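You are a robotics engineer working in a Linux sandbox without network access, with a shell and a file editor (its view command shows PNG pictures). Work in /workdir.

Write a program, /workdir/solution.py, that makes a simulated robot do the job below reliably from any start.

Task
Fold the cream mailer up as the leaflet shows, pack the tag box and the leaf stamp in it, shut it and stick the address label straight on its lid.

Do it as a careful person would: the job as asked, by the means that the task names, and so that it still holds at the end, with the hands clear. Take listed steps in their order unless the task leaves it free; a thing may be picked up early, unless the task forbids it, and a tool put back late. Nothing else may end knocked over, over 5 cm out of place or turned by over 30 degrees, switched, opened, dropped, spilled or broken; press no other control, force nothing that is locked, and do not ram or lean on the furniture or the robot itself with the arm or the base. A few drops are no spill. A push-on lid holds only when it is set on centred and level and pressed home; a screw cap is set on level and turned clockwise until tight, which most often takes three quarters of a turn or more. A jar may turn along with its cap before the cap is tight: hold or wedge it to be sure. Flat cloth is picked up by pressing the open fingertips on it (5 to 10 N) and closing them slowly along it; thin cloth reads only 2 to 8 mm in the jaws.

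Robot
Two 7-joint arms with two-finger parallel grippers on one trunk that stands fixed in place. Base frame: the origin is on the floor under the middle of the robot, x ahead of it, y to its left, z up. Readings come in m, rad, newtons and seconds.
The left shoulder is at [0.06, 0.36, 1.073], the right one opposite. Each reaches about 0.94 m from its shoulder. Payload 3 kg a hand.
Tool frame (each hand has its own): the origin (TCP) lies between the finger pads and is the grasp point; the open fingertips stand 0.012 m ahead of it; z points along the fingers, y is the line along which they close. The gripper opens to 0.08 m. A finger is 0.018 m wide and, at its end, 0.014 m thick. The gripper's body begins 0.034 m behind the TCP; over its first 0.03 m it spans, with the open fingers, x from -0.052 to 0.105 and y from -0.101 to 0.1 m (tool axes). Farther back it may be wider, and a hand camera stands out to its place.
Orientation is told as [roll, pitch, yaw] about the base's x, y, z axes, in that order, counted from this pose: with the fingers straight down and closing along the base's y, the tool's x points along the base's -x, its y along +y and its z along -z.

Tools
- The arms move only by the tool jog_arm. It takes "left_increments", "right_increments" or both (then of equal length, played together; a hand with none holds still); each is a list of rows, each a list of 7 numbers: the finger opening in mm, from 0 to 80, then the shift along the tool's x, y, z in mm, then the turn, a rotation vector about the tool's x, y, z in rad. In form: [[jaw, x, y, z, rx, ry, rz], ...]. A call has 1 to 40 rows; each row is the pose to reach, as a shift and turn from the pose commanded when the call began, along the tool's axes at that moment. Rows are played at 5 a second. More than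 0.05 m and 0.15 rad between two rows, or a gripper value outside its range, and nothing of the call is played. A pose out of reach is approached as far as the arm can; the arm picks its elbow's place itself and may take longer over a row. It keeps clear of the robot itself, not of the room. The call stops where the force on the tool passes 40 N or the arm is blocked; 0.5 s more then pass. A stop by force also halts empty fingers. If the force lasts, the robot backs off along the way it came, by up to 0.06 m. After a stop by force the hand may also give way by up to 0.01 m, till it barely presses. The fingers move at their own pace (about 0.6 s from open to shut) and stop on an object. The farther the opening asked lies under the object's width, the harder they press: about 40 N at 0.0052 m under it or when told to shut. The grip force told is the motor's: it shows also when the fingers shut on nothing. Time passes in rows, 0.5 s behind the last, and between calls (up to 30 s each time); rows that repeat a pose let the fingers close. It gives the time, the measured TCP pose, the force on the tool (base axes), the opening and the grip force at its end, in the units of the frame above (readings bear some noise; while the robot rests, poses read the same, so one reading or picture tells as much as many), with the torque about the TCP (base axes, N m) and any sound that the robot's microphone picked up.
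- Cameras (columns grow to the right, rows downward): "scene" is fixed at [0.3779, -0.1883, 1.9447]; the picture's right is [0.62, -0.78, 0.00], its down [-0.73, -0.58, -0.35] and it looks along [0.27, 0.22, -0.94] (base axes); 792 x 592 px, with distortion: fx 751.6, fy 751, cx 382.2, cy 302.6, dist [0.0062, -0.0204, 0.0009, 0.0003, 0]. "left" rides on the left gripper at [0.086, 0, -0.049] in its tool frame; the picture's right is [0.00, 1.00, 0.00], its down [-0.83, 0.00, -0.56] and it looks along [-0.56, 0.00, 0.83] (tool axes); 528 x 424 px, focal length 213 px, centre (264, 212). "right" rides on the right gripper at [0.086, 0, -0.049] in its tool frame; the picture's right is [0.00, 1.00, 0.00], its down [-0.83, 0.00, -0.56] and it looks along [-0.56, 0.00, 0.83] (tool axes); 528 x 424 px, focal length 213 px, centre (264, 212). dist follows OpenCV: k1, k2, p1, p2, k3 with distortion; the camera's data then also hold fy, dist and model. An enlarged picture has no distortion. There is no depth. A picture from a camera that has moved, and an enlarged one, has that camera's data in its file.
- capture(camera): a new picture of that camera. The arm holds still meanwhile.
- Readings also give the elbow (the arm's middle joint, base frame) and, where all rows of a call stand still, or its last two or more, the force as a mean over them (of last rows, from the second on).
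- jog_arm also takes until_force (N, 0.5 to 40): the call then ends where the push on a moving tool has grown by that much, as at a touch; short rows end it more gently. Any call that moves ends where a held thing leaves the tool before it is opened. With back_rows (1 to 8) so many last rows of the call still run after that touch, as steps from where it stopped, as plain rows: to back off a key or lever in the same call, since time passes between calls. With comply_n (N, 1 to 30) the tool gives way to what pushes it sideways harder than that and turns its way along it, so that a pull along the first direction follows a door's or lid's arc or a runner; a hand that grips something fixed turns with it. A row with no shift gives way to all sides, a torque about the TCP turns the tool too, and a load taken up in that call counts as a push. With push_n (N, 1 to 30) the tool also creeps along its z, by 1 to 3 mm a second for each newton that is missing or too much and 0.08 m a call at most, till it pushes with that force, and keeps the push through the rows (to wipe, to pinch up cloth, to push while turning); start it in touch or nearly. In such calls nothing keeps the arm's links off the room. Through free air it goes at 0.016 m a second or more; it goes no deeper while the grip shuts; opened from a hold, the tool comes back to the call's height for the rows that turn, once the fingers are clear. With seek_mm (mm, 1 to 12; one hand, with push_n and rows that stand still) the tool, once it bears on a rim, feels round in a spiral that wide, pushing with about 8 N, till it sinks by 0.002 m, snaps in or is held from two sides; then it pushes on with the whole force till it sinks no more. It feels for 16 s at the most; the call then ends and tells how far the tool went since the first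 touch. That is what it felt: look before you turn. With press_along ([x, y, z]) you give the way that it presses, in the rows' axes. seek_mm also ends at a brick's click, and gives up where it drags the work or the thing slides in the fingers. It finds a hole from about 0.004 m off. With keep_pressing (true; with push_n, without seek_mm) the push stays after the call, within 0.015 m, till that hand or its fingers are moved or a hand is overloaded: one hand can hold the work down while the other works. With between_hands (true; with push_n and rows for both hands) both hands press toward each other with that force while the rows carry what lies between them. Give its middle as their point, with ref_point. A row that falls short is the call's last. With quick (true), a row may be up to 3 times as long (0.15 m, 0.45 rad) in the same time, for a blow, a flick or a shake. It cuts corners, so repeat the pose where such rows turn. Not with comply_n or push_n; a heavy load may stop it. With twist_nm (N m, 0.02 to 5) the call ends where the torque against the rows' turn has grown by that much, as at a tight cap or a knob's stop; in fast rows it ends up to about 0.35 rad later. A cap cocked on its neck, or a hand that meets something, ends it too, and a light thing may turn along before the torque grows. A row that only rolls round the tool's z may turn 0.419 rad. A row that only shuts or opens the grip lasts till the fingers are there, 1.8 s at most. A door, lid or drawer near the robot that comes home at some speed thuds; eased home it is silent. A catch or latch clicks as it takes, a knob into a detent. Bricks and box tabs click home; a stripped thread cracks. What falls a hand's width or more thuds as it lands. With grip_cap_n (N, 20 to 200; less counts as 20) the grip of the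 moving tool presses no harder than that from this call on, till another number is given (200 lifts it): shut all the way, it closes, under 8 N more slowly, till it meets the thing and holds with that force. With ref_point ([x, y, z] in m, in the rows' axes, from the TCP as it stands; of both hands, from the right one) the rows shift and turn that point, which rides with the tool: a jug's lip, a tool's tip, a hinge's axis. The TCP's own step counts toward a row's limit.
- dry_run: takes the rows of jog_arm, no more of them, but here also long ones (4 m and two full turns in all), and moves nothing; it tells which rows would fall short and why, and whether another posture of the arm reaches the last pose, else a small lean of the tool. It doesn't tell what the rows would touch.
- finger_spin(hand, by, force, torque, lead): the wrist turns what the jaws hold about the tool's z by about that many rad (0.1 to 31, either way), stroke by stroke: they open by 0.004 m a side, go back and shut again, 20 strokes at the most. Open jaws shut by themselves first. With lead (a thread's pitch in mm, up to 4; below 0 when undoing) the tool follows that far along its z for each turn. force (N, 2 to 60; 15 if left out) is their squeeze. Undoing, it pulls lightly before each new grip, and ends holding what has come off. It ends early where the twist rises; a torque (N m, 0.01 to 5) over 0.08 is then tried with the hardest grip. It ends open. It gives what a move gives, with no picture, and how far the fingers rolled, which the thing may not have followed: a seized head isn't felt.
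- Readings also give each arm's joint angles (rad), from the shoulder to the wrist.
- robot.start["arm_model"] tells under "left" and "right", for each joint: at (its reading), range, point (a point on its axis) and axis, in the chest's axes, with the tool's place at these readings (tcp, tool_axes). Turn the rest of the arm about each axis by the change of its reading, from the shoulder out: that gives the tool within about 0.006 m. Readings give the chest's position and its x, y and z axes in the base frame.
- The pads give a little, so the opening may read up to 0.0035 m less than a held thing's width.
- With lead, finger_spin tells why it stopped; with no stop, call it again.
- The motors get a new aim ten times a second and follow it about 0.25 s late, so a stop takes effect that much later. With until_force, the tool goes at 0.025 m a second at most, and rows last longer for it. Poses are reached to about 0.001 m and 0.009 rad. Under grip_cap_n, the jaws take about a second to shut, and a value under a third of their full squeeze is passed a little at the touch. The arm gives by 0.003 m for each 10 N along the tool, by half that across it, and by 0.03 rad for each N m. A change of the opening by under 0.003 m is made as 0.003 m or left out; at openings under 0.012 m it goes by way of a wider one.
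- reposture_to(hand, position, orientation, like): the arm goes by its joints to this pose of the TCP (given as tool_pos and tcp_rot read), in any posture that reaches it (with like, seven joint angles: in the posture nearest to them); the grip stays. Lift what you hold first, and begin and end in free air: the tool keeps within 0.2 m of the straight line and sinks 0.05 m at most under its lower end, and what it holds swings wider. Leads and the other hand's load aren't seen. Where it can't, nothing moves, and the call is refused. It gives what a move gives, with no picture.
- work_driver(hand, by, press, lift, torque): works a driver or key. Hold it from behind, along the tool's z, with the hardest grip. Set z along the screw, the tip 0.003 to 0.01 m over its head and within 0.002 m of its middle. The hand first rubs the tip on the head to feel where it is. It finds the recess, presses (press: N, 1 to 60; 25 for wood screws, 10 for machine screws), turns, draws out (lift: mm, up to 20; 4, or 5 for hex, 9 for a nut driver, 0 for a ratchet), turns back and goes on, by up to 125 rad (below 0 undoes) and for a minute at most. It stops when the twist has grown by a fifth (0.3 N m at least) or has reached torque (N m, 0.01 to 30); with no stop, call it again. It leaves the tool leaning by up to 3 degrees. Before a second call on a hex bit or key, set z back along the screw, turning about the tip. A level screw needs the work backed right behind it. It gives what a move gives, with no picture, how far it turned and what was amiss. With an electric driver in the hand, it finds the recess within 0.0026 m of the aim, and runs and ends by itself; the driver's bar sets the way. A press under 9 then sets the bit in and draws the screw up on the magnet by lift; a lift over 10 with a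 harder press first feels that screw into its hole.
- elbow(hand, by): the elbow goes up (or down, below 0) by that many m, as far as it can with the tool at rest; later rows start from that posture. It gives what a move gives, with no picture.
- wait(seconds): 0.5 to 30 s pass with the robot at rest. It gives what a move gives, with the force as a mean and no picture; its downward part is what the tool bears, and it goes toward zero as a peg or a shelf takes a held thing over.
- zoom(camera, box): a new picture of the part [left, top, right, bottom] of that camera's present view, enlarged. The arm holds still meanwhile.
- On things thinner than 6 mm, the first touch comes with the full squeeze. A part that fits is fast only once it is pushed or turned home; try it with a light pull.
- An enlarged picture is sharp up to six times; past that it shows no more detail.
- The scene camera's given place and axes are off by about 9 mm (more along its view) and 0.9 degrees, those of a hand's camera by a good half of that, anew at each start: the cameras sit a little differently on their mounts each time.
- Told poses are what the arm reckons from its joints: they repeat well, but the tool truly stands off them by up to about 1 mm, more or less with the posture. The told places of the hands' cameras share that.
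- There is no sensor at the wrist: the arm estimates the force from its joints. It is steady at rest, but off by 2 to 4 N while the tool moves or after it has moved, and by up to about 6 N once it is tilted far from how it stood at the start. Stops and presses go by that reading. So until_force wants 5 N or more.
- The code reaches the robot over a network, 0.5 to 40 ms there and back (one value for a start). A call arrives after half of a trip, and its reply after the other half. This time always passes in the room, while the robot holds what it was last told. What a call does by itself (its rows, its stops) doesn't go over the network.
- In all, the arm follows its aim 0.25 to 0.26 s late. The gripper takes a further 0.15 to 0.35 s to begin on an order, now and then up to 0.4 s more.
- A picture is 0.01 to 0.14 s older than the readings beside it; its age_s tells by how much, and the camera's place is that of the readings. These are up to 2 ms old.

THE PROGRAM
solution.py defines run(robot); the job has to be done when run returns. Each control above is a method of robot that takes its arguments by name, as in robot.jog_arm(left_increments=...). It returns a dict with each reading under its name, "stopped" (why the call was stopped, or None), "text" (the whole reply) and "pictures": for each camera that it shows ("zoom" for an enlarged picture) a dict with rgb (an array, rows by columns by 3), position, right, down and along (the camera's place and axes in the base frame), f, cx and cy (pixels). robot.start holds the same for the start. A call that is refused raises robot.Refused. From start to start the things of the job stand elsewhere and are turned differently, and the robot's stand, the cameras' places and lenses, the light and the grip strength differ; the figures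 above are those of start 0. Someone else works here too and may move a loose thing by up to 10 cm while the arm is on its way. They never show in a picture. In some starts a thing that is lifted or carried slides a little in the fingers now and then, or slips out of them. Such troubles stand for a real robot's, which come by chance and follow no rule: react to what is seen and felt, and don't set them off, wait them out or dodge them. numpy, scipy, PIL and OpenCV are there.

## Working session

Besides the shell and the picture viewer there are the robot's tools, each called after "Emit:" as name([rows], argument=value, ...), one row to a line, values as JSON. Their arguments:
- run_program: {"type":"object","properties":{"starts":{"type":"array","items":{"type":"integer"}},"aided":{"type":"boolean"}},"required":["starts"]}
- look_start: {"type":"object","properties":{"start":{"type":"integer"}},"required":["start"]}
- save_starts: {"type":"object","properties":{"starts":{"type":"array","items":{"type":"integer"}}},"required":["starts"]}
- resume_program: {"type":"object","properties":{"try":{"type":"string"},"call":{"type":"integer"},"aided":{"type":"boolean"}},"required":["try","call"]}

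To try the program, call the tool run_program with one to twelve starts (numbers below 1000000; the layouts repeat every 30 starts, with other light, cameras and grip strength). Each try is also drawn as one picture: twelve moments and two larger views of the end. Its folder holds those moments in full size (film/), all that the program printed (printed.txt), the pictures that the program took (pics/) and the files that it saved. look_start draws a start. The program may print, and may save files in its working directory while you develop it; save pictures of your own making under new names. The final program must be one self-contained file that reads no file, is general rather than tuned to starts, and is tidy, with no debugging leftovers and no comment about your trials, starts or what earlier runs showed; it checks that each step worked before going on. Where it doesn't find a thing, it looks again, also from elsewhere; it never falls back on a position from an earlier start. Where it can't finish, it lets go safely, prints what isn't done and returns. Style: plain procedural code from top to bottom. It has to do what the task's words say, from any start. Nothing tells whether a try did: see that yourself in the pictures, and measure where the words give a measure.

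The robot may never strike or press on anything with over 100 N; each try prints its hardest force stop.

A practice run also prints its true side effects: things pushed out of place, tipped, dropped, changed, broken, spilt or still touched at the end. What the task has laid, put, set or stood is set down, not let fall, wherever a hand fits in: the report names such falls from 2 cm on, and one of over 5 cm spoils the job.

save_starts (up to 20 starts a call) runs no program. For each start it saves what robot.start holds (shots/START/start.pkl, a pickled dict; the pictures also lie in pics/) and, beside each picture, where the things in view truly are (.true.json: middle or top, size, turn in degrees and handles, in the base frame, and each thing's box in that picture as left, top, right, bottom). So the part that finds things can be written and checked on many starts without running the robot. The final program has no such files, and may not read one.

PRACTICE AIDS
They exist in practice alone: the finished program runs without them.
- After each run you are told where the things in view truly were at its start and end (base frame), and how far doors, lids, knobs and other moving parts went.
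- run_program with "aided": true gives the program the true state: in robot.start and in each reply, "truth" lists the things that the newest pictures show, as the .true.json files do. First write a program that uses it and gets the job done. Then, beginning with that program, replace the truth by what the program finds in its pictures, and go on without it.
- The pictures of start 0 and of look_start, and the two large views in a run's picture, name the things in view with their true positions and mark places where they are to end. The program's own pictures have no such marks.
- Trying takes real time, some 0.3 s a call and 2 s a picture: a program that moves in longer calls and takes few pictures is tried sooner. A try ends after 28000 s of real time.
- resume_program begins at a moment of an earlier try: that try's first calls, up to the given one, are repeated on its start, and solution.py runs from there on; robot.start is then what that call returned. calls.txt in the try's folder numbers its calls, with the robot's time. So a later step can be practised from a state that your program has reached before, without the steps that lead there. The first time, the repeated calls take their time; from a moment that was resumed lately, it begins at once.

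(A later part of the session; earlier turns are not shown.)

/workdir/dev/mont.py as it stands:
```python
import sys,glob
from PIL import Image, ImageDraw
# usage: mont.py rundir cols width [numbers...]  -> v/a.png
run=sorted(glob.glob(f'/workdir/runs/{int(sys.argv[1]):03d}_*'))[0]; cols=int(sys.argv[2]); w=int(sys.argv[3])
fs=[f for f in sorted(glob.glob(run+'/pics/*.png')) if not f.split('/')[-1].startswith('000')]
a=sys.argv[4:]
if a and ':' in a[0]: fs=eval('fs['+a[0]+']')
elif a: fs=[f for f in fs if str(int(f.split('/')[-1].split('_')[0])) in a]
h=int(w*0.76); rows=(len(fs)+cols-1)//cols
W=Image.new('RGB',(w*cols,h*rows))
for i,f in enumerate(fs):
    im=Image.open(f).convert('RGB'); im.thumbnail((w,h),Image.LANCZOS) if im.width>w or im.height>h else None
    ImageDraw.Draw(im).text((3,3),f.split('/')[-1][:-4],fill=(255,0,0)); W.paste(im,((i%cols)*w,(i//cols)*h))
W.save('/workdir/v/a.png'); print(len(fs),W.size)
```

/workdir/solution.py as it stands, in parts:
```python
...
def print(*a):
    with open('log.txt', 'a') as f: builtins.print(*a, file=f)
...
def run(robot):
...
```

View /workdir/v/a.png

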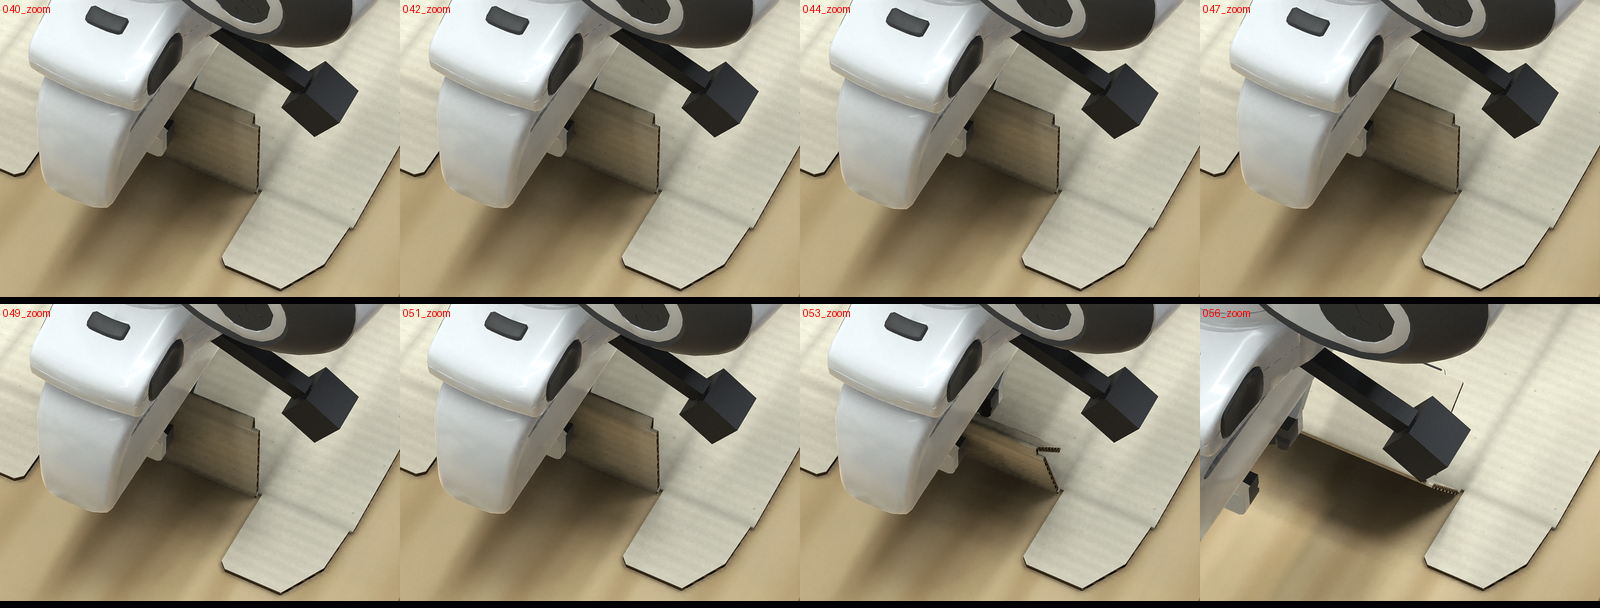

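```bash
cd /workdir
cat > dev/motion.py <<'E'
import numpy as np
from scipy.spatial.transform import Rotation

U, V, W = np.eye(3)
DOWNWARD = np.diag([-1.0, 1.0, -1.0])
HAND = {1: 'left', -1: 'right'}
TIP = 12.0
FINGER = 14.0
CARD = 2.7
state = {}


class Trouble(Exception):
    """A step that cannot be finished."""


def vec(*xyz):
    return np.array(xyz, float)


def unit(v):
    return np.asarray(v, float) / np.linalg.norm(v)


def turn(axis, degrees):
    return Rotation.from_rotvec(unit(axis) * np.radians(degrees)).as_matrix()


def cos(degrees):
    return np.cos(np.radians(degrees))


def sin(degrees):
    return np.sin(np.radians(degrees))


# ---------------------------------------------------------------- arm motion
# Lengths are in mm. A pose is (TCP position, tool axes, jaw opening) in the base frame.

def begin(robot):
    state.update(robot=robot, reading=robot.start, aim={})
    for s in HAND:
        state['aim'][s] = measured(s)


def measured(s):
    reading, hand = state['reading'], HAND[s]
    axes = Rotation.from_euler('xyz', reading[hand + '_tcp_rot']).as_matrix() @ DOWNWARD
    jaw = float(np.clip(1000 * reading[hand + '_gripper_width'], 0, 80))
    return 1000 * np.array(reading[hand + '_tool_pos']), axes, jaw


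def force(s):
    return np.array(state['reading'][HAND[s] + '_ft_force'])


def as_row(s, pose):
    origin, axes, _ = state['aim'][s]
    shift = axes.T @ (pose[0] - origin)
    spin = Rotation.from_matrix(axes.T @ pose[1]).as_rotvec()
    return [float(x) for x in (pose[2], *shift, *spin)]


def rows_through(s, poses, speed=200.0):
    """Poses five a second that lead from the present aim through the given ones."""
    rows, last = [], state['aim'][s]
    for pose in poses:
        spin = Rotation.from_matrix(last[1].T @ pose[1]).as_rotvec()
        count = max(np.linalg.norm(pose[0] - last[0]) / (speed / 5), np.linalg.norm(spin) / 0.14, 1)
        count = int(np.ceil(count - 1e-6))
        for k in np.arange(1, count + 1) / count:
            rows.append((last[0] + k * (pose[0] - last[0]), last[1] @ Rotation.from_rotvec(k * spin).as_matrix(), pose[2]))
        last = pose
    return rows


def play(paths, **options):
    """Play rows for one or both hands; return why the robot stopped early, or None."""
    count = max(len(rows) for rows in paths.values())
    paths = {s: rows + rows[-1:] * (count - len(rows)) for s, rows in paths.items()}
    for first in range(0, count, 40):
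        batch = {s: rows[first:first + 40] for s, rows in paths.items()}
        increments = {HAND[s] + '_increments': [as_row(s, pose) for pose in rows] for s, rows in batch.items()}
        state['reading'] = state['robot'].jog_arm(**increments, **options)
        stopped = state['reading']['stopped']
        for s, rows in batch.items():
            state['aim'][s] = (*measured(s)[:2], rows[-1][2]) if stopped else rows[-1]
        trace(batch)
        if stopped:
            return stopped
    return None


def move(s, *poses, speed=200.0, **options):
    return play({s: rows_through(s, poses, speed)}, **options)


def move_both(routes, speed=200.0):
    return play({s: rows_through(s, poses, speed) for s, poses in routes.items()})


def pause(seconds):
    state['reading'] = state['robot'].wait(seconds=seconds)


def jaws(s, opening, **options):
    move(s, *[(*state['aim'][s][:2], opening)] * 2, **options)
    return measured(s)[2]


def shifted(pose, shift, jaw=None):
    return pose[0] + np.asarray(shift, float), pose[1], pose[2] if jaw is None else jaw


def raised(pose, height):
    """The pose with its TCP at least that high over the table."""
    return shifted(pose, W * max(0.0, state['origin'][2] + height - pose[0][2]))


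def travel(goals, height=150.0):
    """Take hands straight up, across at the given height and to above their goals."""
    return move_both({s: [raised(state['aim'][s], height), raised(goal, height)] for s, goal in goals.items()})


# ---------------------------------------------------------------- poses in the mailer's frame
# u runs from the front wall to the lid, v to the left, w up; the origin is under the middle of the base.

def hand_axes(camera, toward=U, lean=0.0):
    """A hand pointing down with its camera on the given side, its body then leant toward a direction."""
    upright = np.column_stack([camera, np.cross(-W, camera), -W])
    return turn(np.cross(W, toward), lean) @ upright


def pose_at(point, axes, jaw=0.0, side=None, reach=0.0, depth=TIP):
    """The pose that puts a spot of the fingers on a point.

    The spot lies `depth` ahead of the TCP and `reach` from it along the jaws, toward `side`.
    """
    tcp = np.asarray(point, float) - depth * axes[:, 2]
    if side is not None:
        tcp = tcp - reach * axes[:, 1] * np.sign(axes[:, 1] @ side)
    return state['origin'] + state['frame'] @ tcp, state['frame'] @ axes, float(jaw)


def local(point):
    return state['frame'].T @ (point - state['origin'])


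def on_flap(hinge, out, up, angle, radius, behind=0.0):
    """A point of a flap that is folded by `angle`, `behind` its middle plane on the outer side."""
    return hinge + radius * (cos(angle) * out + sin(angle) * up) + behind * (sin(angle) * out - cos(angle) * up)
E
cat > dev/debug.py <<'E'


# ---------------------------------------------------------------- development only
import builtins
np.set_printoptions(precision=1, suppress=True, linewidth=200)
def log(*a):
    with open('log.txt', 'a') as f: builtins.print(*a, file=f)
HAND_BOXES = [((-14, 14), (-101, 101), (-50, -34)), ((-24, 24), (-101, 101), (-70, -50)), ((-31, 31), (-101, 101), (-100, -70)), ((-52, -30), (-16, 16), (-85, -45)), ((76, 107), (-15, 15), (-76, -44)), ((20, 80), (-8, 8), (-80, -60)), ((-45, 45), (-45, 45), (-200, -100)), ((-9, 9), (-25, 25), (-34, 12))]
_g = np.linspace(0, 1, 7); _G = np.array(np.meshgrid(_g, _g, _g)).reshape(3, -1).T
HAND_PTS = np.vstack([np.array(b)[:, 0] + _G * np.diff(np.array(b))[:, 0] for b in HAND_BOXES])
def hand_gap(a, b):
    best = 1e9
    for p, q in ((a, b), (b, a)):
        X = (HAND_PTS @ p[1].T + p[0] - q[0]) @ q[1]
        for bx in HAND_BOXES:
            bx = np.array(bx, float); d = np.maximum(bx[:, 0] - X, X - bx[:, 1])
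            best = min(best, np.where((d > 0).any(1), np.linalg.norm(np.maximum(d, 0), axis=1), d.max(1)).min())
    return best
def trace(batch):
    r = state['reading']; state['calls'] = state.get('calls', 0) + 1
    n = len(next(iter(batch.values())))
    gap = min(hand_gap(*[batch[s][k] if s in batch else state['aim'][s] for s in HAND]) for k in range(n - 1, -1, -3))
    out = f"  t{r['time_s']:.0f}"
    for s in batch:
        m = measured(s); e = state['frame'].T @ (m[0] - batch[s][-1][0]); ea = np.degrees(Rotation.from_matrix(m[1].T @ batch[s][-1][1]).magnitude())
        out += f" {HAND[s][0].upper()}{np.round(local(m[0])).astype(int)}" + (f" e{e}" if np.abs(e).max() > 1.2 else '') + (f" ea{ea:.1f}" if ea > 1.2 else '') + (f" F{np.round(state['frame'].T @ force(s)).astype(int)}" if np.linalg.norm(force(s)) > 4 else '') + (f" j{m[2]:.1f}" if m[2] > .3 else '')
    extra = [l for l in r['text'].split('\n') if not l.startswith(('time_s', 'left_', 'right_', 'chest', 'left joints', 'right joints'))]
    log(out + (f" GAP{gap:.0f}" if gap < 15 else ''), *extra)
SHORT = {'front wall': 'F', 'back wall': 'B', 'lid': 'lid', 'tuck': 'tuck', 'front ear': 'fe', 'back ear': 'be', 'outer wall': 'o', 'wall top': 't', 'inner wall': 'i', 'lid wing': 'wg'}
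def read_truth(truth, adopt=True):
    t = {x['name']: x for x in truth}; state.setdefault('true', {}).update(t)
    ang = {}
    for n, x in t.items():
        if 'now' in x and n.startswith('cream mailer '):
            n = n[13:]; p = ''
            if n.startswith(('left ', 'right ')): p = n[0].upper(); n = n.split(' ', 1)[1]
            ang[p + SHORT.get(n, n)] = x['now']
    state.setdefault('true_angles', {}).update(ang)
    head = ''
    if 'cream mailer' in t:
        m = t['cream mailer']; a = m['yaw'] + 90
        for k1, k2, off in (('cream mailer left outer wall', 'cream mailer right outer wall', -90),):
            if k1 in t and k2 in t:
                d = np.array(t[k1]['pivot']) - t[k2]['pivot']; a = np.degrees(np.arctan2(d[1], d[0])) + off
        o = vec(m['centre'][0] * 1000, m['centre'][1] * 1000, 740)
        if 'origin' in state: head = f"d{local(o)[:2]} dyaw {a - np.degrees(np.arctan2(state['frame'][1, 0], state['frame'][0, 0])):.1f} z{m['centre'][2] * 1000 - 741:.0f} tilt {m['tilt']}"
        if adopt: state['origin'] = o; state['frame'] = turn(W, a)
    return head + ' ' + ' '.join(f"{k}={v:.0f}" for k, v in sorted(ang.items()) if abs(v) > 1.5)
def snap(tag, c=(20, 0, 50), size=230, adopt=False):
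    if 'scene' not in state: state['scene'] = state['robot'].capture(camera='scene')['pictures']['scene']
    pic = state['scene']
    d = (state['origin'] + state['frame'] @ vec(*c)) / 1000 - pic['position']; z = d @ pic['along']
    x, y = pic['cx'] + pic['f'] * (d @ pic['right']) / z, pic['cy'] + pic['f'] * (d @ pic['down']) / z
    k = size / 1000 * pic['f'] / z
    r = state['robot'].zoom(camera='scene', box=[int(max(0, x - k)), int(max(0, y - k * .75)), int(min(791, x + k)), int(min(591, y + k * .75))])
    log('#', tag, read_truth(r.get('truth', []), adopt))
def eye(s, tag):
    r = state['robot'].capture(camera=HAND[s]); log('#', tag, read_truth(r.get('truth', []), False))
def dev_begin(robot):
    if 'left_tool_pos' not in robot.start or robot.start['time_s'] > 0: robot.start = robot.wait(seconds=0.5)
    begin(robot)
    for s in HAND:
        if robot.start[HAND[s] + '_grasp_force'] > 15: state['aim'][s] = (*state['aim'][s][:2], 0.0)
    r = robot.capture(camera='scene'); state['scene'] = r['pictures']['scene']; read_truth(r['truth'])
    if 'origin' not in state: read_truth(robot.capture(camera='left')['truth'])
    snap('begin', adopt=True)
E
cat > dev/fold.py <<'E'


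# ---------------------------------------------------------------- folding
MID = CARD / 2


def pin(s, point, axes):
    """Press the blank onto the table with shut fingers."""
    target = pose_at(point, axes)
    travel({s: target})
    move(s, shifted(target, 14 * W))
    sink = 4.7 if abs(axes[2, 2]) < 0.99 else 7.0
    move(s, shifted(target, -sink * W), speed=20)


def unpin(s):
    move(s, shifted(state['aim'][s], 15 * W), speed=60)


def lift_edge(s, hinge, out, length, camera, hold, squeeze=3.0):
    """Raise a flap off the table by pushing a finger's corner against its edge."""
    axes = hand_axes(camera)

    def corner(point):
        return pose_at(point, axes, side=-out, reach=FINGER)

    beside = hinge + (length + 7) * out - MID * W
    travel({s: corner(beside)})
    move(s, corner(beside + 8 * W))
    move(s, corner(beside - 2 * W), speed=15)
    floor = local(measured(s)[0])[2] - TIP
    floor = floor if floor > -1.3 else 0.0
    log('   floor', round(floor, 2))
    start = hinge + (floor - 0.1) * W
    arc = [corner(on_flap(start, out, W, angle, length - squeeze, 0.8)) for angle in (*range(0, 30, 4), *range(30, 81, 5))]
    move(s, corner(beside + (floor + 0.5) * W), arc[0], speed=15)
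    move(s, *arc)
    snap('lifted')
    pause(hold)
    move(s, corner(on_flap(start, out, W, 76, length + 12)), corner(on_flap(start, out, W, 50, length + 35)), speed=100)


def fold_flat(s, hinge, out, length, camera, angle, hold):
    """Push a raised flap right over and keep it there so that the crease sets."""
    axes = hand_axes(camera, out, 20)

    def corner(point):
        return pose_at(point, axes, side=-out, reach=FINGER)

    under = [hinge + length * (cos(a) * out + sin(a) * W) - 13 * W - 4 * out for a in range(35, 76, 10)]
    over = [on_flap(hinge, out, W, a, 42, MID) for a in np.linspace(85, angle, 9)]
    entry = hinge + (length + 6) * out + 14 * W
    move(s, corner(entry + 12 * out + 50 * W), corner(entry))
    move(s, *[corner(p) for p in [hinge + (length - 6) * out + 14 * W] + under + over], speed=50)
    snap('flat')
    pause(hold)
    back = [on_flap(hinge, out, W, a, r, MID) for a, r in ((130, 42), (110, 42), (90, 42), (70, 48), (70, 80))]
    move(s, *[corner(p) for p in back], speed=80)


def crease_side(s):
    """Stand up the back ear and raise the inner wall on one side."""
    pin(-s, vec(-10, -s * 40, CARD), hand_axes(-s * V, -s * V, 25))
    ear = vec(84, s * 90, MID)
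    lift_edge(s, ear, s * V, 56, -U, 2.0)
    snap('ear lifted')
    fold_flat(s, ear, s * V, 56, -U, 152, 10.0)
    snap('ear set')
    lift_edge(s, vec(0, s * 159, MID), s * V, 58, -U, 6.0)
    snap('inner lifted')
    unpin(-s)
    move_both({k: [raised(state['aim'][k], 150)] for k in HAND})


def stand_front_wall():
    travel({-1: pose_at(vec(-140, -120, 0), hand_axes(-V))})
    pin(1, vec(28, 65, CARD), hand_axes(-U))
    hinge = vec(-59, -72, MID)
    lift_edge(-1, hinge, -U, 59, -V, 2.0, squeeze=4.0)
    snap('front lifted')
    fold_flat(-1, hinge, -U, 59, -V, 148, 14.0)
    snap('front set')
    unpin(1)
    move_both({k: [raised(state['aim'][k], 150)] for k in HAND})
E
cat > dev/mk.sh <<'E'
#!/bin/bash
# usage: mk.sh <<EOF body of run() EOF
cd /workdir; { cat dev/motion.py dev/debug.py dev/fold.py; echo; echo; echo "def run(robot):"; echo "    dev_begin(robot)"; sed 's/^/    /'; } > solution.py; python3 -m py_compile solution.py
E
chmod +x dev/mk.sh; dev/mk.sh <<'E'
crease_side(1)
snap('L', adopt=True)
crease_side(-1)
snap('R', adopt=True)
stand_front_wall()
snap('F', adopt=True)
E
```

```text
(no output)
```

Emit:
run_program(starts=[2], aided=true)

```text
start 2: the program ran to its end; ended at 179 s after 84 calls; force stops 1, the hardest at 40 N; side effects: none; picture: runs/021_start2/film.png
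truly, at the start (base frame, m): cream mailer middle [0.508, 0.133, 0.741], turned -90.0 degrees; tag box middle [0.445, -0.241, 0.757], turned 5.0 degrees; cream mailer inside top [0.512, 0.133, 0.743], turned -90.0 degrees; leaf stamp middle [0.454, -0.341, 0.758], turned -81.0 degrees; address label middle [0.58, -0.279, 0.824], turned -85.0 degrees; label feeder middle [0.63, -0.275, 0.786], turned -85.0 degrees; brown project board middle [0.544, -0.283, 0.744], turned -85.0 degrees; cream mailer right outer wall middle [0.508, 0.01, 0.741], turned to -0.0 degrees (shut 90.0, open 0.0); cream mailer back wall middle [0.597, 0.132, 0.741], turned to -0.0 degrees (shut 90.0, open 0.0); cream mailer front wall middle [0.42, 0.133, 0.741], turned to 0.0 degrees (shut 90.0, open 0.0); cream mailer right wall top middle [0.508, -0.023, 0.741], turned to 0.0 degrees (shut 90.0, open 0.0); cream mailer right back ear middle [0.595, 0.016, 0.741], turned to 0.0 degrees (shut 90.0, open 0.0); cream mailer right front ear middle [0.421, 0.017, 0.741], turned to -0.0 degrees (shut 90.0, open 0.0); cream mailer right inner wall middle [0.508, -0.055, 0.741], turned to 0.0 degrees (shut 90.0, open 0.0); cream mailer left outer wall middle [0.509, 0.256, 0.741], turned to -0.0 degrees (shut 90.0, open 0.0); cream mailer lid middle [0.684, 0.132, 0.741], turned to -0.0 degrees (shut 90.0, open 0.0)
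truly, at the end (base frame, m): cream mailer middle [0.51, 0.13, 0.741], turned -90.0 degrees; tag box middle [0.445, -0.241, 0.757], turned 5.0 degrees; cream mailer inside top [0.514, 0.13, 0.743], turned -90.0 degrees; leaf stamp middle [0.454, -0.341, 0.758], turned -81.0 degrees; address label middle [0.58, -0.279, 0.824], turned -85.0 degrees; cream mailer left outer wall middle [0.511, 0.253, 0.742], turned to 0.4 degrees (shut 90.0, open 0.0); cream mailer left back ear middle [0.598, 0.246, 0.742], turned to 0.1 degrees (shut 90.0, open 0.0); cream mailer back wall middle [0.599, 0.129, 0.742], turned to 0.0 degrees (shut 90.0, open 0.0); cream mailer left wall top middle [0.511, 0.286, 0.742], turned to -0.0 degrees (shut 90.0, open 0.0); cream mailer left front ear middle [0.424, 0.247, 0.742], turned to 0.0 degrees (shut 90.0, open 0.0); cream mailer left inner wall middle [0.512, 0.318, 0.742], turned to -0.0 degrees (shut 90.0, open 0.0); cream mailer front wall middle [0.422, 0.131, 0.742], turned to 0.0 degrees (shut 90.0, open 0.0); cream mailer right front ear middle [0.422, 0.015, 0.742], turned to -0.0 degrees (shut 90.0, open 0.0); cream mailer left lid wing middle [0.687, 0.232, 0.742], turned to 0.0 degrees (shut 90.0, open 0.0); cream mailer right outer wall middle [0.509, 0.007, 0.742], turned to 0.0 degrees (shut 90.0, open 0.0); cream mailer lid middle [0.685, 0.129, 0.742], turned to -0.0 degrees (shut 90.0, open 0.0)
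truly, parts that move: cream mailer right outer wall turns from 90 (shut) to 0 (open) degrees: -0 at the start, -0 to -0 on the way, 0 at the end; cream mailer back wall turns from 90 (shut) to 0 (open) degrees: -0 at the start, -0 to -0 on the way, 0 at the end; cream mailer front wall turns from 90 (shut) to 0 (open) degrees: 0 at the start, 0 to 0 on the way, 0 at the end; cream mailer right wall top turns from 90 (shut) to 0 (open) degrees: 0 at the start, 0 to 0 on the way, -0 at the end; cream mailer right back ear turns from 90 (shut) to 0 (open) degrees: 0 at the start, 0 to 0 on the way, -0 at the end; cream mailer right front ear turns from 90 (shut) to 0 (open) degrees: -0 at the start, -0 to -0 on the way, -0 at the end; cream mailer right inner wall turns from 90 (shut) to 0 (open) degrees: 0 at the start, 0 to 0 on the way, -0 at the end; cream mailer left outer wall turns from 90 (shut) to 0 (open) degrees: -0 at the start, -0 to 0.4 on the way, 0.4 at the end
```

```bash
cd /workdir; cat runs/021*/log.txt | cut -c1-200; python3 dev/mont.py 21 5 320
```

```text
# begin d[0. 0.] dyaw 0.0 z0 tilt 0 
  t3 R[   9 -142  193] e[ 18.9 -96.9  42.9] ea24.4 GAP-12 right hand out of reach, approached as far as the arm can: row 10 (row 10: the arm would meet the other arm; short by 0.006 m and 0.017 rad)
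  t4 R[  -4 -150   72] e[   6.5 -105.2   43.9] ea24.5 GAP5
  t6 R[  -5 -152   53] e[   4.6 -107.    44.2] ea24.5
  t8 L[ 84 167 151]
  t9 L[ 84 167  20]
  t10 L[ 84 167  13] e[ 0.4 -0.1  2.7] j9.9 stops so far: 1, the hardest at 40 N stopped in row 4 (left hand): the force on the tool passed its limit at 40 N (the readings are from after the stop); th
   floor 0.7
  t12 L[ 83 157  13] stops so far: 1, the hardest at 40 N
  t16 L[ 84 114  66] stops so far: 1, the hardest at 40 N
# lifted d[ 0. -2.] dyaw 0.0 z0 tilt 0 
  t20 L[ 85 162  84] stops so far: 1, the hardest at 40 N
# ear lifted d[ 0. -2.] dyaw 0.0 z0 tilt 0 
  t22 L[ 84 169  22] stops so far: 1, the hardest at 40 N
  t25 L[84 71 29] stops so far: 1, the hardest at 40 N
# flat d[ 0. -2.] dyaw 0.0 z0 tilt 0 
  t38 L[ 84 137  82] stops so far: 1, the hardest at 40 N
# ear set d[ 0. -2.] dyaw 0.0 z0 tilt 0 
  t40 L[  0 238 150] stops so far: 1, the hardest at 40 N
  t41 L[  0 238  20] stops so far: 1, the hardest at 40 N
  t42 L[  0 238  12] e[0.  0.3 2.5] F[-2 -1  7] stops so far: 1, the hardest at 40 N
   floor 0.5
  t44 L[  0 228  13] stops so far: 1, the hardest at 40 N
  t48 L[  0 184  68] stops so far: 1, the hardest at 40 N
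# lifted d[ 0. -3.] dyaw -0.3 z1 tilt 0 
  t56 L[  1 233  85] stops so far: 1, the hardest at 40 N
# inner lifted d[ 0. -3.] dyaw -0.3 z1 tilt 0 
  t57 R[  -4 -151   68] e[   6.  -106.    43.6] ea24.5 stops so far: 1, the hardest at 40 N
  t58 L[  0 233 150] R[   9 -142  193] e[ 19.2 -97.   42.6] ea24.6 stops so far: 1, the hardest at 40 N
# L d[ 0. -3.] dyaw -0.3 z1 tilt 0 
  t62 L[-10  45 150] stops so far: 1, the hardest at 40 N
  t63 L[-11  45  28] stops so far: 1, the hardest at 40 N
  t64 L[-10  45  18] e[-0.1  0.2  8.7] F[-6 -2 27] stops so far: 1, the hardest at 40 N
  t68 R[  46 -291  200] e[ -37.8 -123.8   49.7] ea24.6 stops so far: 1, the hardest at 40 N
  t69 R[  32 -300   71] e[ -52.1 -132.8   51. ] ea24.5 stops so far: 1, the hardest at 40 N
  t70 R[  31 -300   61] e[ -52.7 -133.    50.9] ea24.5 stops so far: 1, the hardest at 40 N
   floor 48.9
  t75 R[  40 -287  111] e[ -43.7 -130.5   49.2] ea24.5 stops so far: 1, the hardest at 40 N
  t80 R[  63 -245  158] e[ -20.9 -131.1   44.2] ea24.5 stops so far: 1, the hardest at 40 N
# lifted d[1. 0.] dyaw 0.0 z0 tilt 0 
  t84 R[  46 -288  181] e[ -38.2 -125.3   49.5] ea24.5 stops so far: 1, the hardest at 40 N
# ear lifted d[1. 0.] dyaw 0.0 z0 tilt 0 
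  t85 R[  32 -302   73] e[ -52.1 -132.9   51.3] ea24.6 stops so far: 1, the hardest at 40 N
  t89 R[  71 -211   70] e[ -12.8 -140.5   40.8] ea24.6 stops so far: 1, the hardest at 40 N
# flat d[1. 0.] dyaw 0.0 z0 tilt 0 
  t101 R[  51 -267  129] e[ -32.7 -131.4   46.6] ea24.6 stops so far: 1, the hardest at 40 N
# ear set d[1. 0.] dyaw 0.0 z0 tilt 0 
  t104 R[ -58 -322  213] e[-57.8 -83.9  63. ] ea24.6 F[1 3 2] stops so far: 1, the hardest at 40 N
  t105 R[ -72 -331   84] e[-71.8 -92.9  63.9] ea24.6 stops so far: 1, the hardest at 40 N
  t107 R[ -73 -331   74] e[-72.9 -93.4  64. ] ea24.6 F[2 3 2] stops so far: 1, the hardest at 40 N
   floor 62.0
  t112 R[ -62 -318  137] e[-61.7 -89.9  62.4] ea24.6 stops so far: 1, the hardest at 40 N
  t117 R[ -39 -273  186] e[-38.5 -89.9  56.9] ea24.6 stops so far: 1, the hardest at 40 N
# lifted d[1. 0.] dyaw 0.0 z0 tilt 0 
  t125 R[ -56 -317  209] e[-55.9 -84.3  62.2] ea24.6 stops so far: 1, the hardest at 40 N
# inner lifted d[1. 0.] dyaw 0.0 z0 tilt 0 
  t126 L[-10  45  24] stops so far: 1, the hardest at 40 N
  t128 L[-10  46 150] R[ -56 -318  212] e[-55.8 -85.2  62.2] ea24.6 stops so far: 1, the hardest at 40 N
# R d[1. 1.] dyaw -0.3 z1 tilt 0 
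  t131 R[-139 -159  210] e[  1.1 -38.6  59.8] ea24.2 stops so far: 1, the hardest at 40 N
  t134 L[ 28  65 150] stops so far: 1, the hardest at 40 N
  t135 L[28 65 29] stops so far: 1, the hardest at 40 N
  t137 L[28 65 15] e[0.2 0.  7.6] F[-7  2 21] stops so far: 1, the hardest at 40 N
  t138 R[-119 -116  205] e[ 19.7 -43.7  54.9] ea24.5 stops so far: 1, the hardest at 40 N
  t139 R[-133 -125   76] e[  5.7 -52.6  56. ] ea24.5 stops so far: 1, the hardest at 40 N
  t141 R[-134 -125   66] e[  4.7 -52.8  56.3] ea24.5 stops so far: 1, the hardest at 40 N
   floor 54.3
  t146 R[-118 -126  122] e[ 10.  -53.9  55.1] ea24.4 stops so far: 1, the hardest at 40 N
  t150 R[ -71 -140  173] e[ 12.1 -68.1  51.7] ea24.4 stops so far: 1, the hardest at 40 N
# lifted d[ 1. -1.] dyaw 0.6 z0 tilt 0 
  t154 R[-115 -119  194] e[ 18.3 -46.9  54.4] ea24.4 F[3 3 3] stops so far: 1, the hardest at 40 N
# front lifted d[ 1. -1.] dyaw 0.3 z0 tilt 0 
  t156 R[-135 -123   79] e[  6.1 -51.   56.9] ea24.7 stops so far: 1, the hardest at 40 N
  t160 R[ -42 -163   81] e[ -0.7 -91.1  49.6] ea24.7 GAP12 stops so far: 1, the hardest at 40 N
# flat d[ 1. -1.] dyaw 0.0 z0 tilt 0 
  t177 R[ -95 -134  136] e[  9.7 -62.1  53.3] ea24.7 GAP12 stops so far: 1, the hardest at 40 N
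# front set d[ 1. -1.] dyaw -0.0 z0 tilt 0 
  t178 L[28 65 22] stops so far: 1, the hardest at 40 N
  t179 L[ 27  66 150] R[ -88 -129  203] e[ 17.2 -56.9  52.7] ea24.7 stops so far: 1, the hardest at 40 N
# F d[ 1. -1.] dyaw -0.0 z0 tilt 0 
21 (1600, 1215)
```

View /workdir/v/a.png

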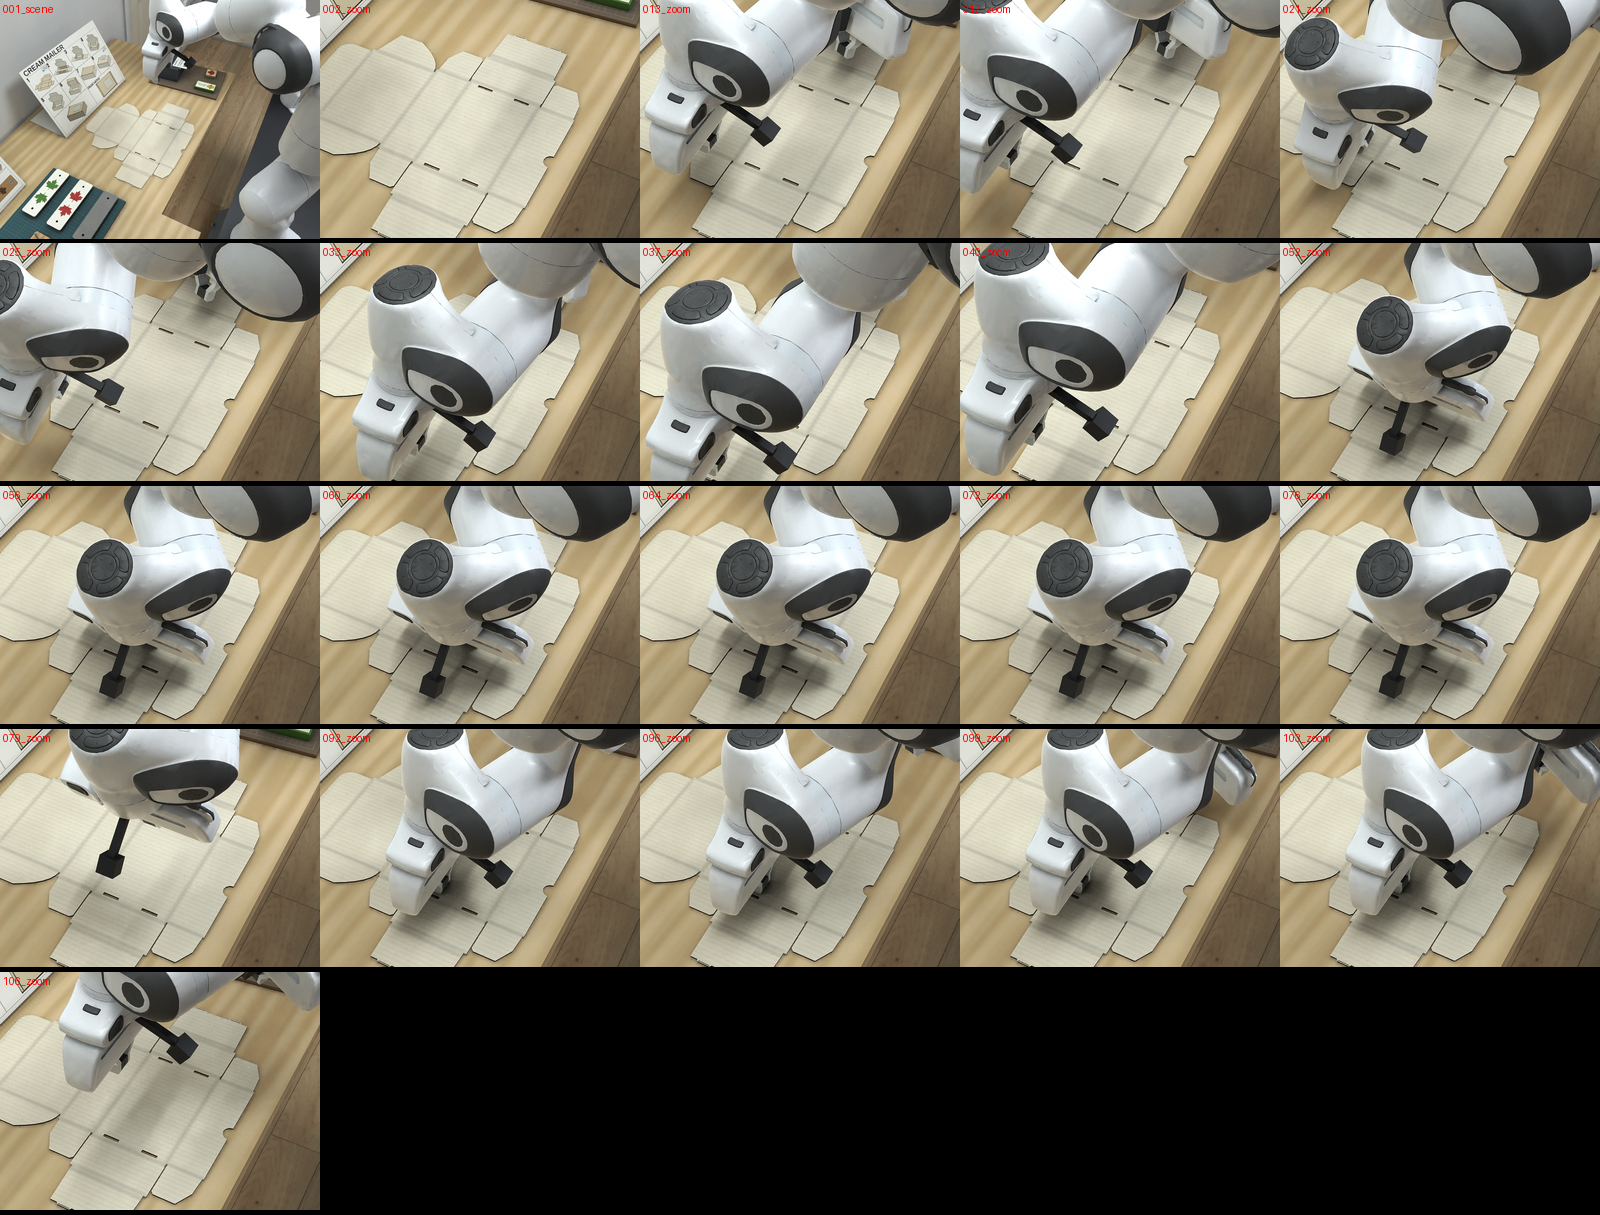

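```bash
cd /workdir; python3 - <<'E'
import re
p='dev/motion.py'; s=open(p).read()
s=s.replace("""        stopped = state['reading']['stopped']
""","""        stopped = state['reading']['stopped']
        if not stopped and 'out of reach' in state['reading']['text']:
            stopped = 'out of reach'
""")
open(p,'w').write(s)
p='dev/debug.py'; s=open(p).read()
s=s.replace("'left joints', 'right joints'))]","'left joints', 'right joints', 'stops so far'))]")
s=s.replace("""GAP{gap:.0f}" if gap < 15 else ''), *extra)""","""GAP{gap:.0f}" if gap < 15 else ''), *extra)
    if 'out of reach' in r['text'] and state.get('strict', True): snap('short'); raise SystemExit""")
open(p,'w').write(s)
p='dev/fold.py'; s=open(p).read()
s=s.replace("""    move(s, corner(beside + 8 * W))
    move(s, corner(beside - 2 * W), speed=15)
""","""    move(s, corner(beside + 12 * W), corner(beside + 4 * W), corner(beside + 3 * W))
    move(s, corner(beside - 1.5 * W), speed=5)
""")
s=s.replace("""    pin(-s, vec(-10, -s * 40, CARD), hand_axes(-s * V, -s * V, 25))
""","""    travel({s: pose_at(vec(84, s * 190, 0), hand_axes(-U)), -s: pose_at(vec(-10, -s * 120, 0), hand_axes(-s * V, -s * V, 25))})
    pin(-s, vec(-10, -s * 40, CARD), hand_axes(-s * V, -s * V, 25))
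""")
open(p,'w').write(s)
E
dev/mk.sh <<'E'
crease_side(1)
snap('L', adopt=True)
crease_side(-1)
snap('R', adopt=True)
stand_front_wall()
snap('F', adopt=True)
E
```

```text
(no output)
```

Emit:
run_program(starts=[2], aided=true)

```text
start 2: the program ran to its end; ended at 141 s after 74 calls; force stops 0; side effects: order box is still touched; picture: runs/022_start2/film.png
truly, at the start (base frame, m): cream mailer middle [0.508, 0.133, 0.741], turned -90.0 degrees; tag box middle [0.445, -0.241, 0.757], turned 5.0 degrees; cream mailer inside top [0.512, 0.133, 0.743], turned -90.0 degrees; leaf stamp middle [0.454, -0.341, 0.758], turned -81.0 degrees; address label middle [0.58, -0.279, 0.824], turned -85.0 degrees; label feeder middle [0.63, -0.275, 0.786], turned -85.0 degrees; brown project board middle [0.544, -0.283, 0.744], turned -85.0 degrees; cream mailer right outer wall middle [0.508, 0.01, 0.741], turned to -0.0 degrees (shut 90.0, open 0.0); cream mailer back wall middle [0.597, 0.132, 0.741], turned to -0.0 degrees (shut 90.0, open 0.0); cream mailer front wall middle [0.42, 0.133, 0.741], turned to 0.0 degrees (shut 90.0, open 0.0); cream mailer right wall top middle [0.508, -0.023, 0.741], turned to 0.0 degrees (shut 90.0, open 0.0); cream mailer right back ear middle [0.595, 0.016, 0.741], turned to 0.0 degrees (shut 90.0, open 0.0); cream mailer right front ear middle [0.421, 0.017, 0.741], turned to -0.0 degrees (shut 90.0, open 0.0); cream mailer right inner wall middle [0.508, -0.055, 0.741], turned to 0.0 degrees (shut 90.0, open 0.0); cream mailer left outer wall middle [0.509, 0.256, 0.741], turned to -0.0 degrees (shut 90.0, open 0.0); cream mailer lid middle [0.684, 0.132, 0.741], turned to -0.0 degrees (shut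 90.0, open 0.0)
truly, at the end (base frame, m): cream mailer middle [0.512, 0.133, 0.741], turned -90.0 degrees; tag box middle [0.445, -0.241, 0.757], turned 5.0 degrees; cream mailer inside top [0.516, 0.133, 0.743], turned -90.0 degrees; address label middle [0.58, -0.279, 0.824], turned -85.0 degrees; cream mailer left back ear middle [0.599, 0.223, 0.768], turned to 90.7 degrees (shut 90.0, open 0.0); cream mailer left outer wall middle [0.511, 0.256, 0.742], turned to 0.0 degrees (shut 90.0, open 0.0); cream mailer right front ear middle [0.426, 0.016, 0.742], turned to 0.0 degrees (shut 90.0, open 0.0); cream mailer front wall middle [0.424, 0.132, 0.742], turned to 0.3 degrees (shut 90.0, open 0.0); cream mailer back wall middle [0.601, 0.133, 0.741], turned to 0.0 degrees (shut 90.0, open 0.0); cream mailer left wall top middle [0.511, 0.289, 0.742], turned to 6.9 degrees (shut 90.0, open 0.0); cream mailer left inner wall middle [0.511, 0.314, 0.761], turned to 34.1 degrees (shut 90.0, open 0.0); cream mailer left front ear middle [0.424, 0.248, 0.742], turned to 0.0 degrees (shut 90.0, open 0.0); cream mailer right outer wall middle [0.513, 0.01, 0.742], turned to 0.5 degrees (shut 90.0, open 0.0); cream mailer right wall top middle [0.513, -0.023, 0.742], turned to 0.0 degrees (shut 90.0, open 0.0); cream mailer left lid wing middle [0.688, 0.238, 0.742], turned to 0.0 degrees (shut 90.0, open 0.0); cream mailer lid middle [0.687, 0.134, 0.742], turned to -0.0 degrees (shut 90.0, open 0.0)
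truly, parts that move: cream mailer right outer wall turns from 90 (shut) to 0 (open) degrees: -0 at the start, -0 to 0.9 on the way, 0.5 at the end; cream mailer back wall turns from 90 (shut) to 0 (open) degrees: -0 at the start, -0 to -0 on the way, 0 at the end; cream mailer front wall turns from 90 (shut) to 0 (open) degrees: 0 at the start, 0 to 0.3 on the way, 0.3 at the end; cream mailer right wall top turns from 90 (shut) to 0 (open) degrees: 0 at the start, 0 to 0 on the way, 0 at the end; cream mailer right back ear turns from 90 (shut) to 0 (open) degrees: 0 at the start, 0 to 1 on the way, 1 at the end; cream mailer right front ear turns from 90 (shut) to 0 (open) degrees: -0 at the start, -0 to -0 on the way, 0 at the end; cream mailer right inner wall turns from 90 (shut) to 0 (open) degrees: 0 at the start, 0 to 0 on the way, -0 at the end; cream mailer left outer wall turns from 90 (shut) to 0 (open) degrees: -0 at the start, -0.1 to 0.3 on the way, 0 at the end
```

```bash
cd /workdir; cat runs/022*/log.txt | cut -c1-200
```

```text
# begin d[0. 0.] dyaw 0.0 z0 tilt 0 
  t3 L[ 84 190 150] R[ -10 -125  150]
  t4 R[-10 -46 150]
  t6 R[ -9 -46  27]
  t7 R[-10 -46  18] e[ 0.3 -0.7  8.7] F[-5 -1 20]
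  t8 L[ 84 167 150]
  t10 L[ 84 167  16]
  t12 L[ 84 167  12] e[ 0.5 -0.3  2. ] F[-1  0  5]
   floor 0.5
  t13 L[ 84 158  14] F[1 5 0]
  t17 L[ 84 114  68] e[-0.3  0.1  1.8]
# lifted d[1. 0.] dyaw 0.0 z0 tilt 0 Lbe=79
  t21 L[ 83 161  84]
# ear lifted d[1. 0.] dyaw 0.0 z0 tilt 0 Lbe=42
  t23 L[ 84 169  22]
  t27 L[84 70 30]
# flat d[1. 0.] dyaw 0.0 z0 tilt 0 Lbe=152
  t40 L[ 83 136  84]
# ear set d[1. 0.] dyaw 0.0 z0 tilt 0 Lbe=91
  t42 L[  1 237 150]
  t44 L[  1 238  15]
  t46 L[  0 238  13] e[0.  0.4 2.2] F[0 0 6]
   floor 0.7
  t48 L[  0 230  14] e[0.2 1.6 0.4] F[1 4 0]
  t52 L[  0 184  71] e[0.  0.9 3. ] F[-2  5  7]
# lifted d[1. 0.] dyaw 0.0 z0 tilt 0 Lbe=91 Li=61 Lt=17
  t60 L[  0 233  86]
# inner lifted d[1. 0.] dyaw -0.3 z0 tilt 0 Li=34 Lt=7
  t61 R[-10 -46  23]
  t62 L[  0 233 150] R[-10 -46 150]
# L d[1. 0.] dyaw 0.0 z0 tilt 0 Li=34 Lt=7
  t65 R[  84 -191  149] L[ -9 125 150]
  t66 L[-10  45 150]
  t68 L[-10  45  28]
  t69 L[-10  44  18] e[ 0.  -0.6  8.6] F[-5 -2 26]
  t70 R[  84 -168  150]
  t72 R[  84 -168   15] e[-0.1 -1.2  0.2]
  t74 R[  84 -168   12] e[ 0.4 -0.7  1.8] F[0 2 4]
   floor 0.3
  t75 R[  84 -158   13]
  t80 R[  84 -115   66]
# lifted d[0. 0.] dyaw -0.3 z0 tilt 0 Lbe=91 Lt=7
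  t83 R[  84 -163   83]
# ear lifted d[0. 0.] dyaw -0.3 z0 tilt 0 Lbe=91 Lt=7
  t85 R[  84 -170   22]
  t89 R[ 84 -72  29]
# flat d[0. 0.] dyaw -0.3 z0 tilt 0 Lbe=91 Lt=7
  t102 R[  84 -136   83]
# ear set d[1. 0.] dyaw -0.3 z0 tilt 0 Lbe=91 Lt=7
  t104 R[   0 -239  150] e[-0.1 -1.4 -0.2]
  t106 R[   0 -239   15]
  t107 R[   0 -238   12] e[-0.1 -0.2  1.7] F[0 4 5]
   floor 0.2
  t109 R[   0 -229   13]
  t113 R[   0 -184   67]
# lifted d[1. 0.] dyaw -0.3 z0 tilt 0 Lbe=91 Lt=7
  t121 R[   0 -233   85]
# inner lifted d[1. 0.] dyaw -0.3 z0 tilt 0 Lbe=91 Li=34 Lt=7
  t122 L[-10  45  24]
  t123 L[-10  46 150] R[   0 -233  150]
# R d[1. 0.] dyaw -0.3 z0 tilt 0 Lbe=91 Li=34 Lt=7
  t126 R[-139 -120  149]
  t129 L[ 28  66 150]
  t131 L[27 65 29]
  t132 L[28 65 15] e[0.2 0.3 7.6] F[-7  3 19]
  t134 R[-139  -74  149] e[-0.3 -1.6 -0.9] F[3 1 2]
  t136 R[-139  -74   15] e[ 0.5 -2.  -0.1]
  t137 R[-139  -74   12] e[ 0.2 -1.8  1.9] F[2 1 5]
   floor 0.4
  t139 R[-129  -75   13] e[-1.2 -2.9 -0.2] F[-3 -1  3]
  t141 R[-121  -74   39] e[-38.1  -2.1 -28.9] GAP13 right hand out of reach, approached as far as the arm can: row 10 (row 10: the arm would meet the other arm; short by 0.006 m and 0.0 rad)
# short d[2. 0.] dyaw 0.9 z0 tilt 0 Lbe=91 Li=34 Lt=7
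```

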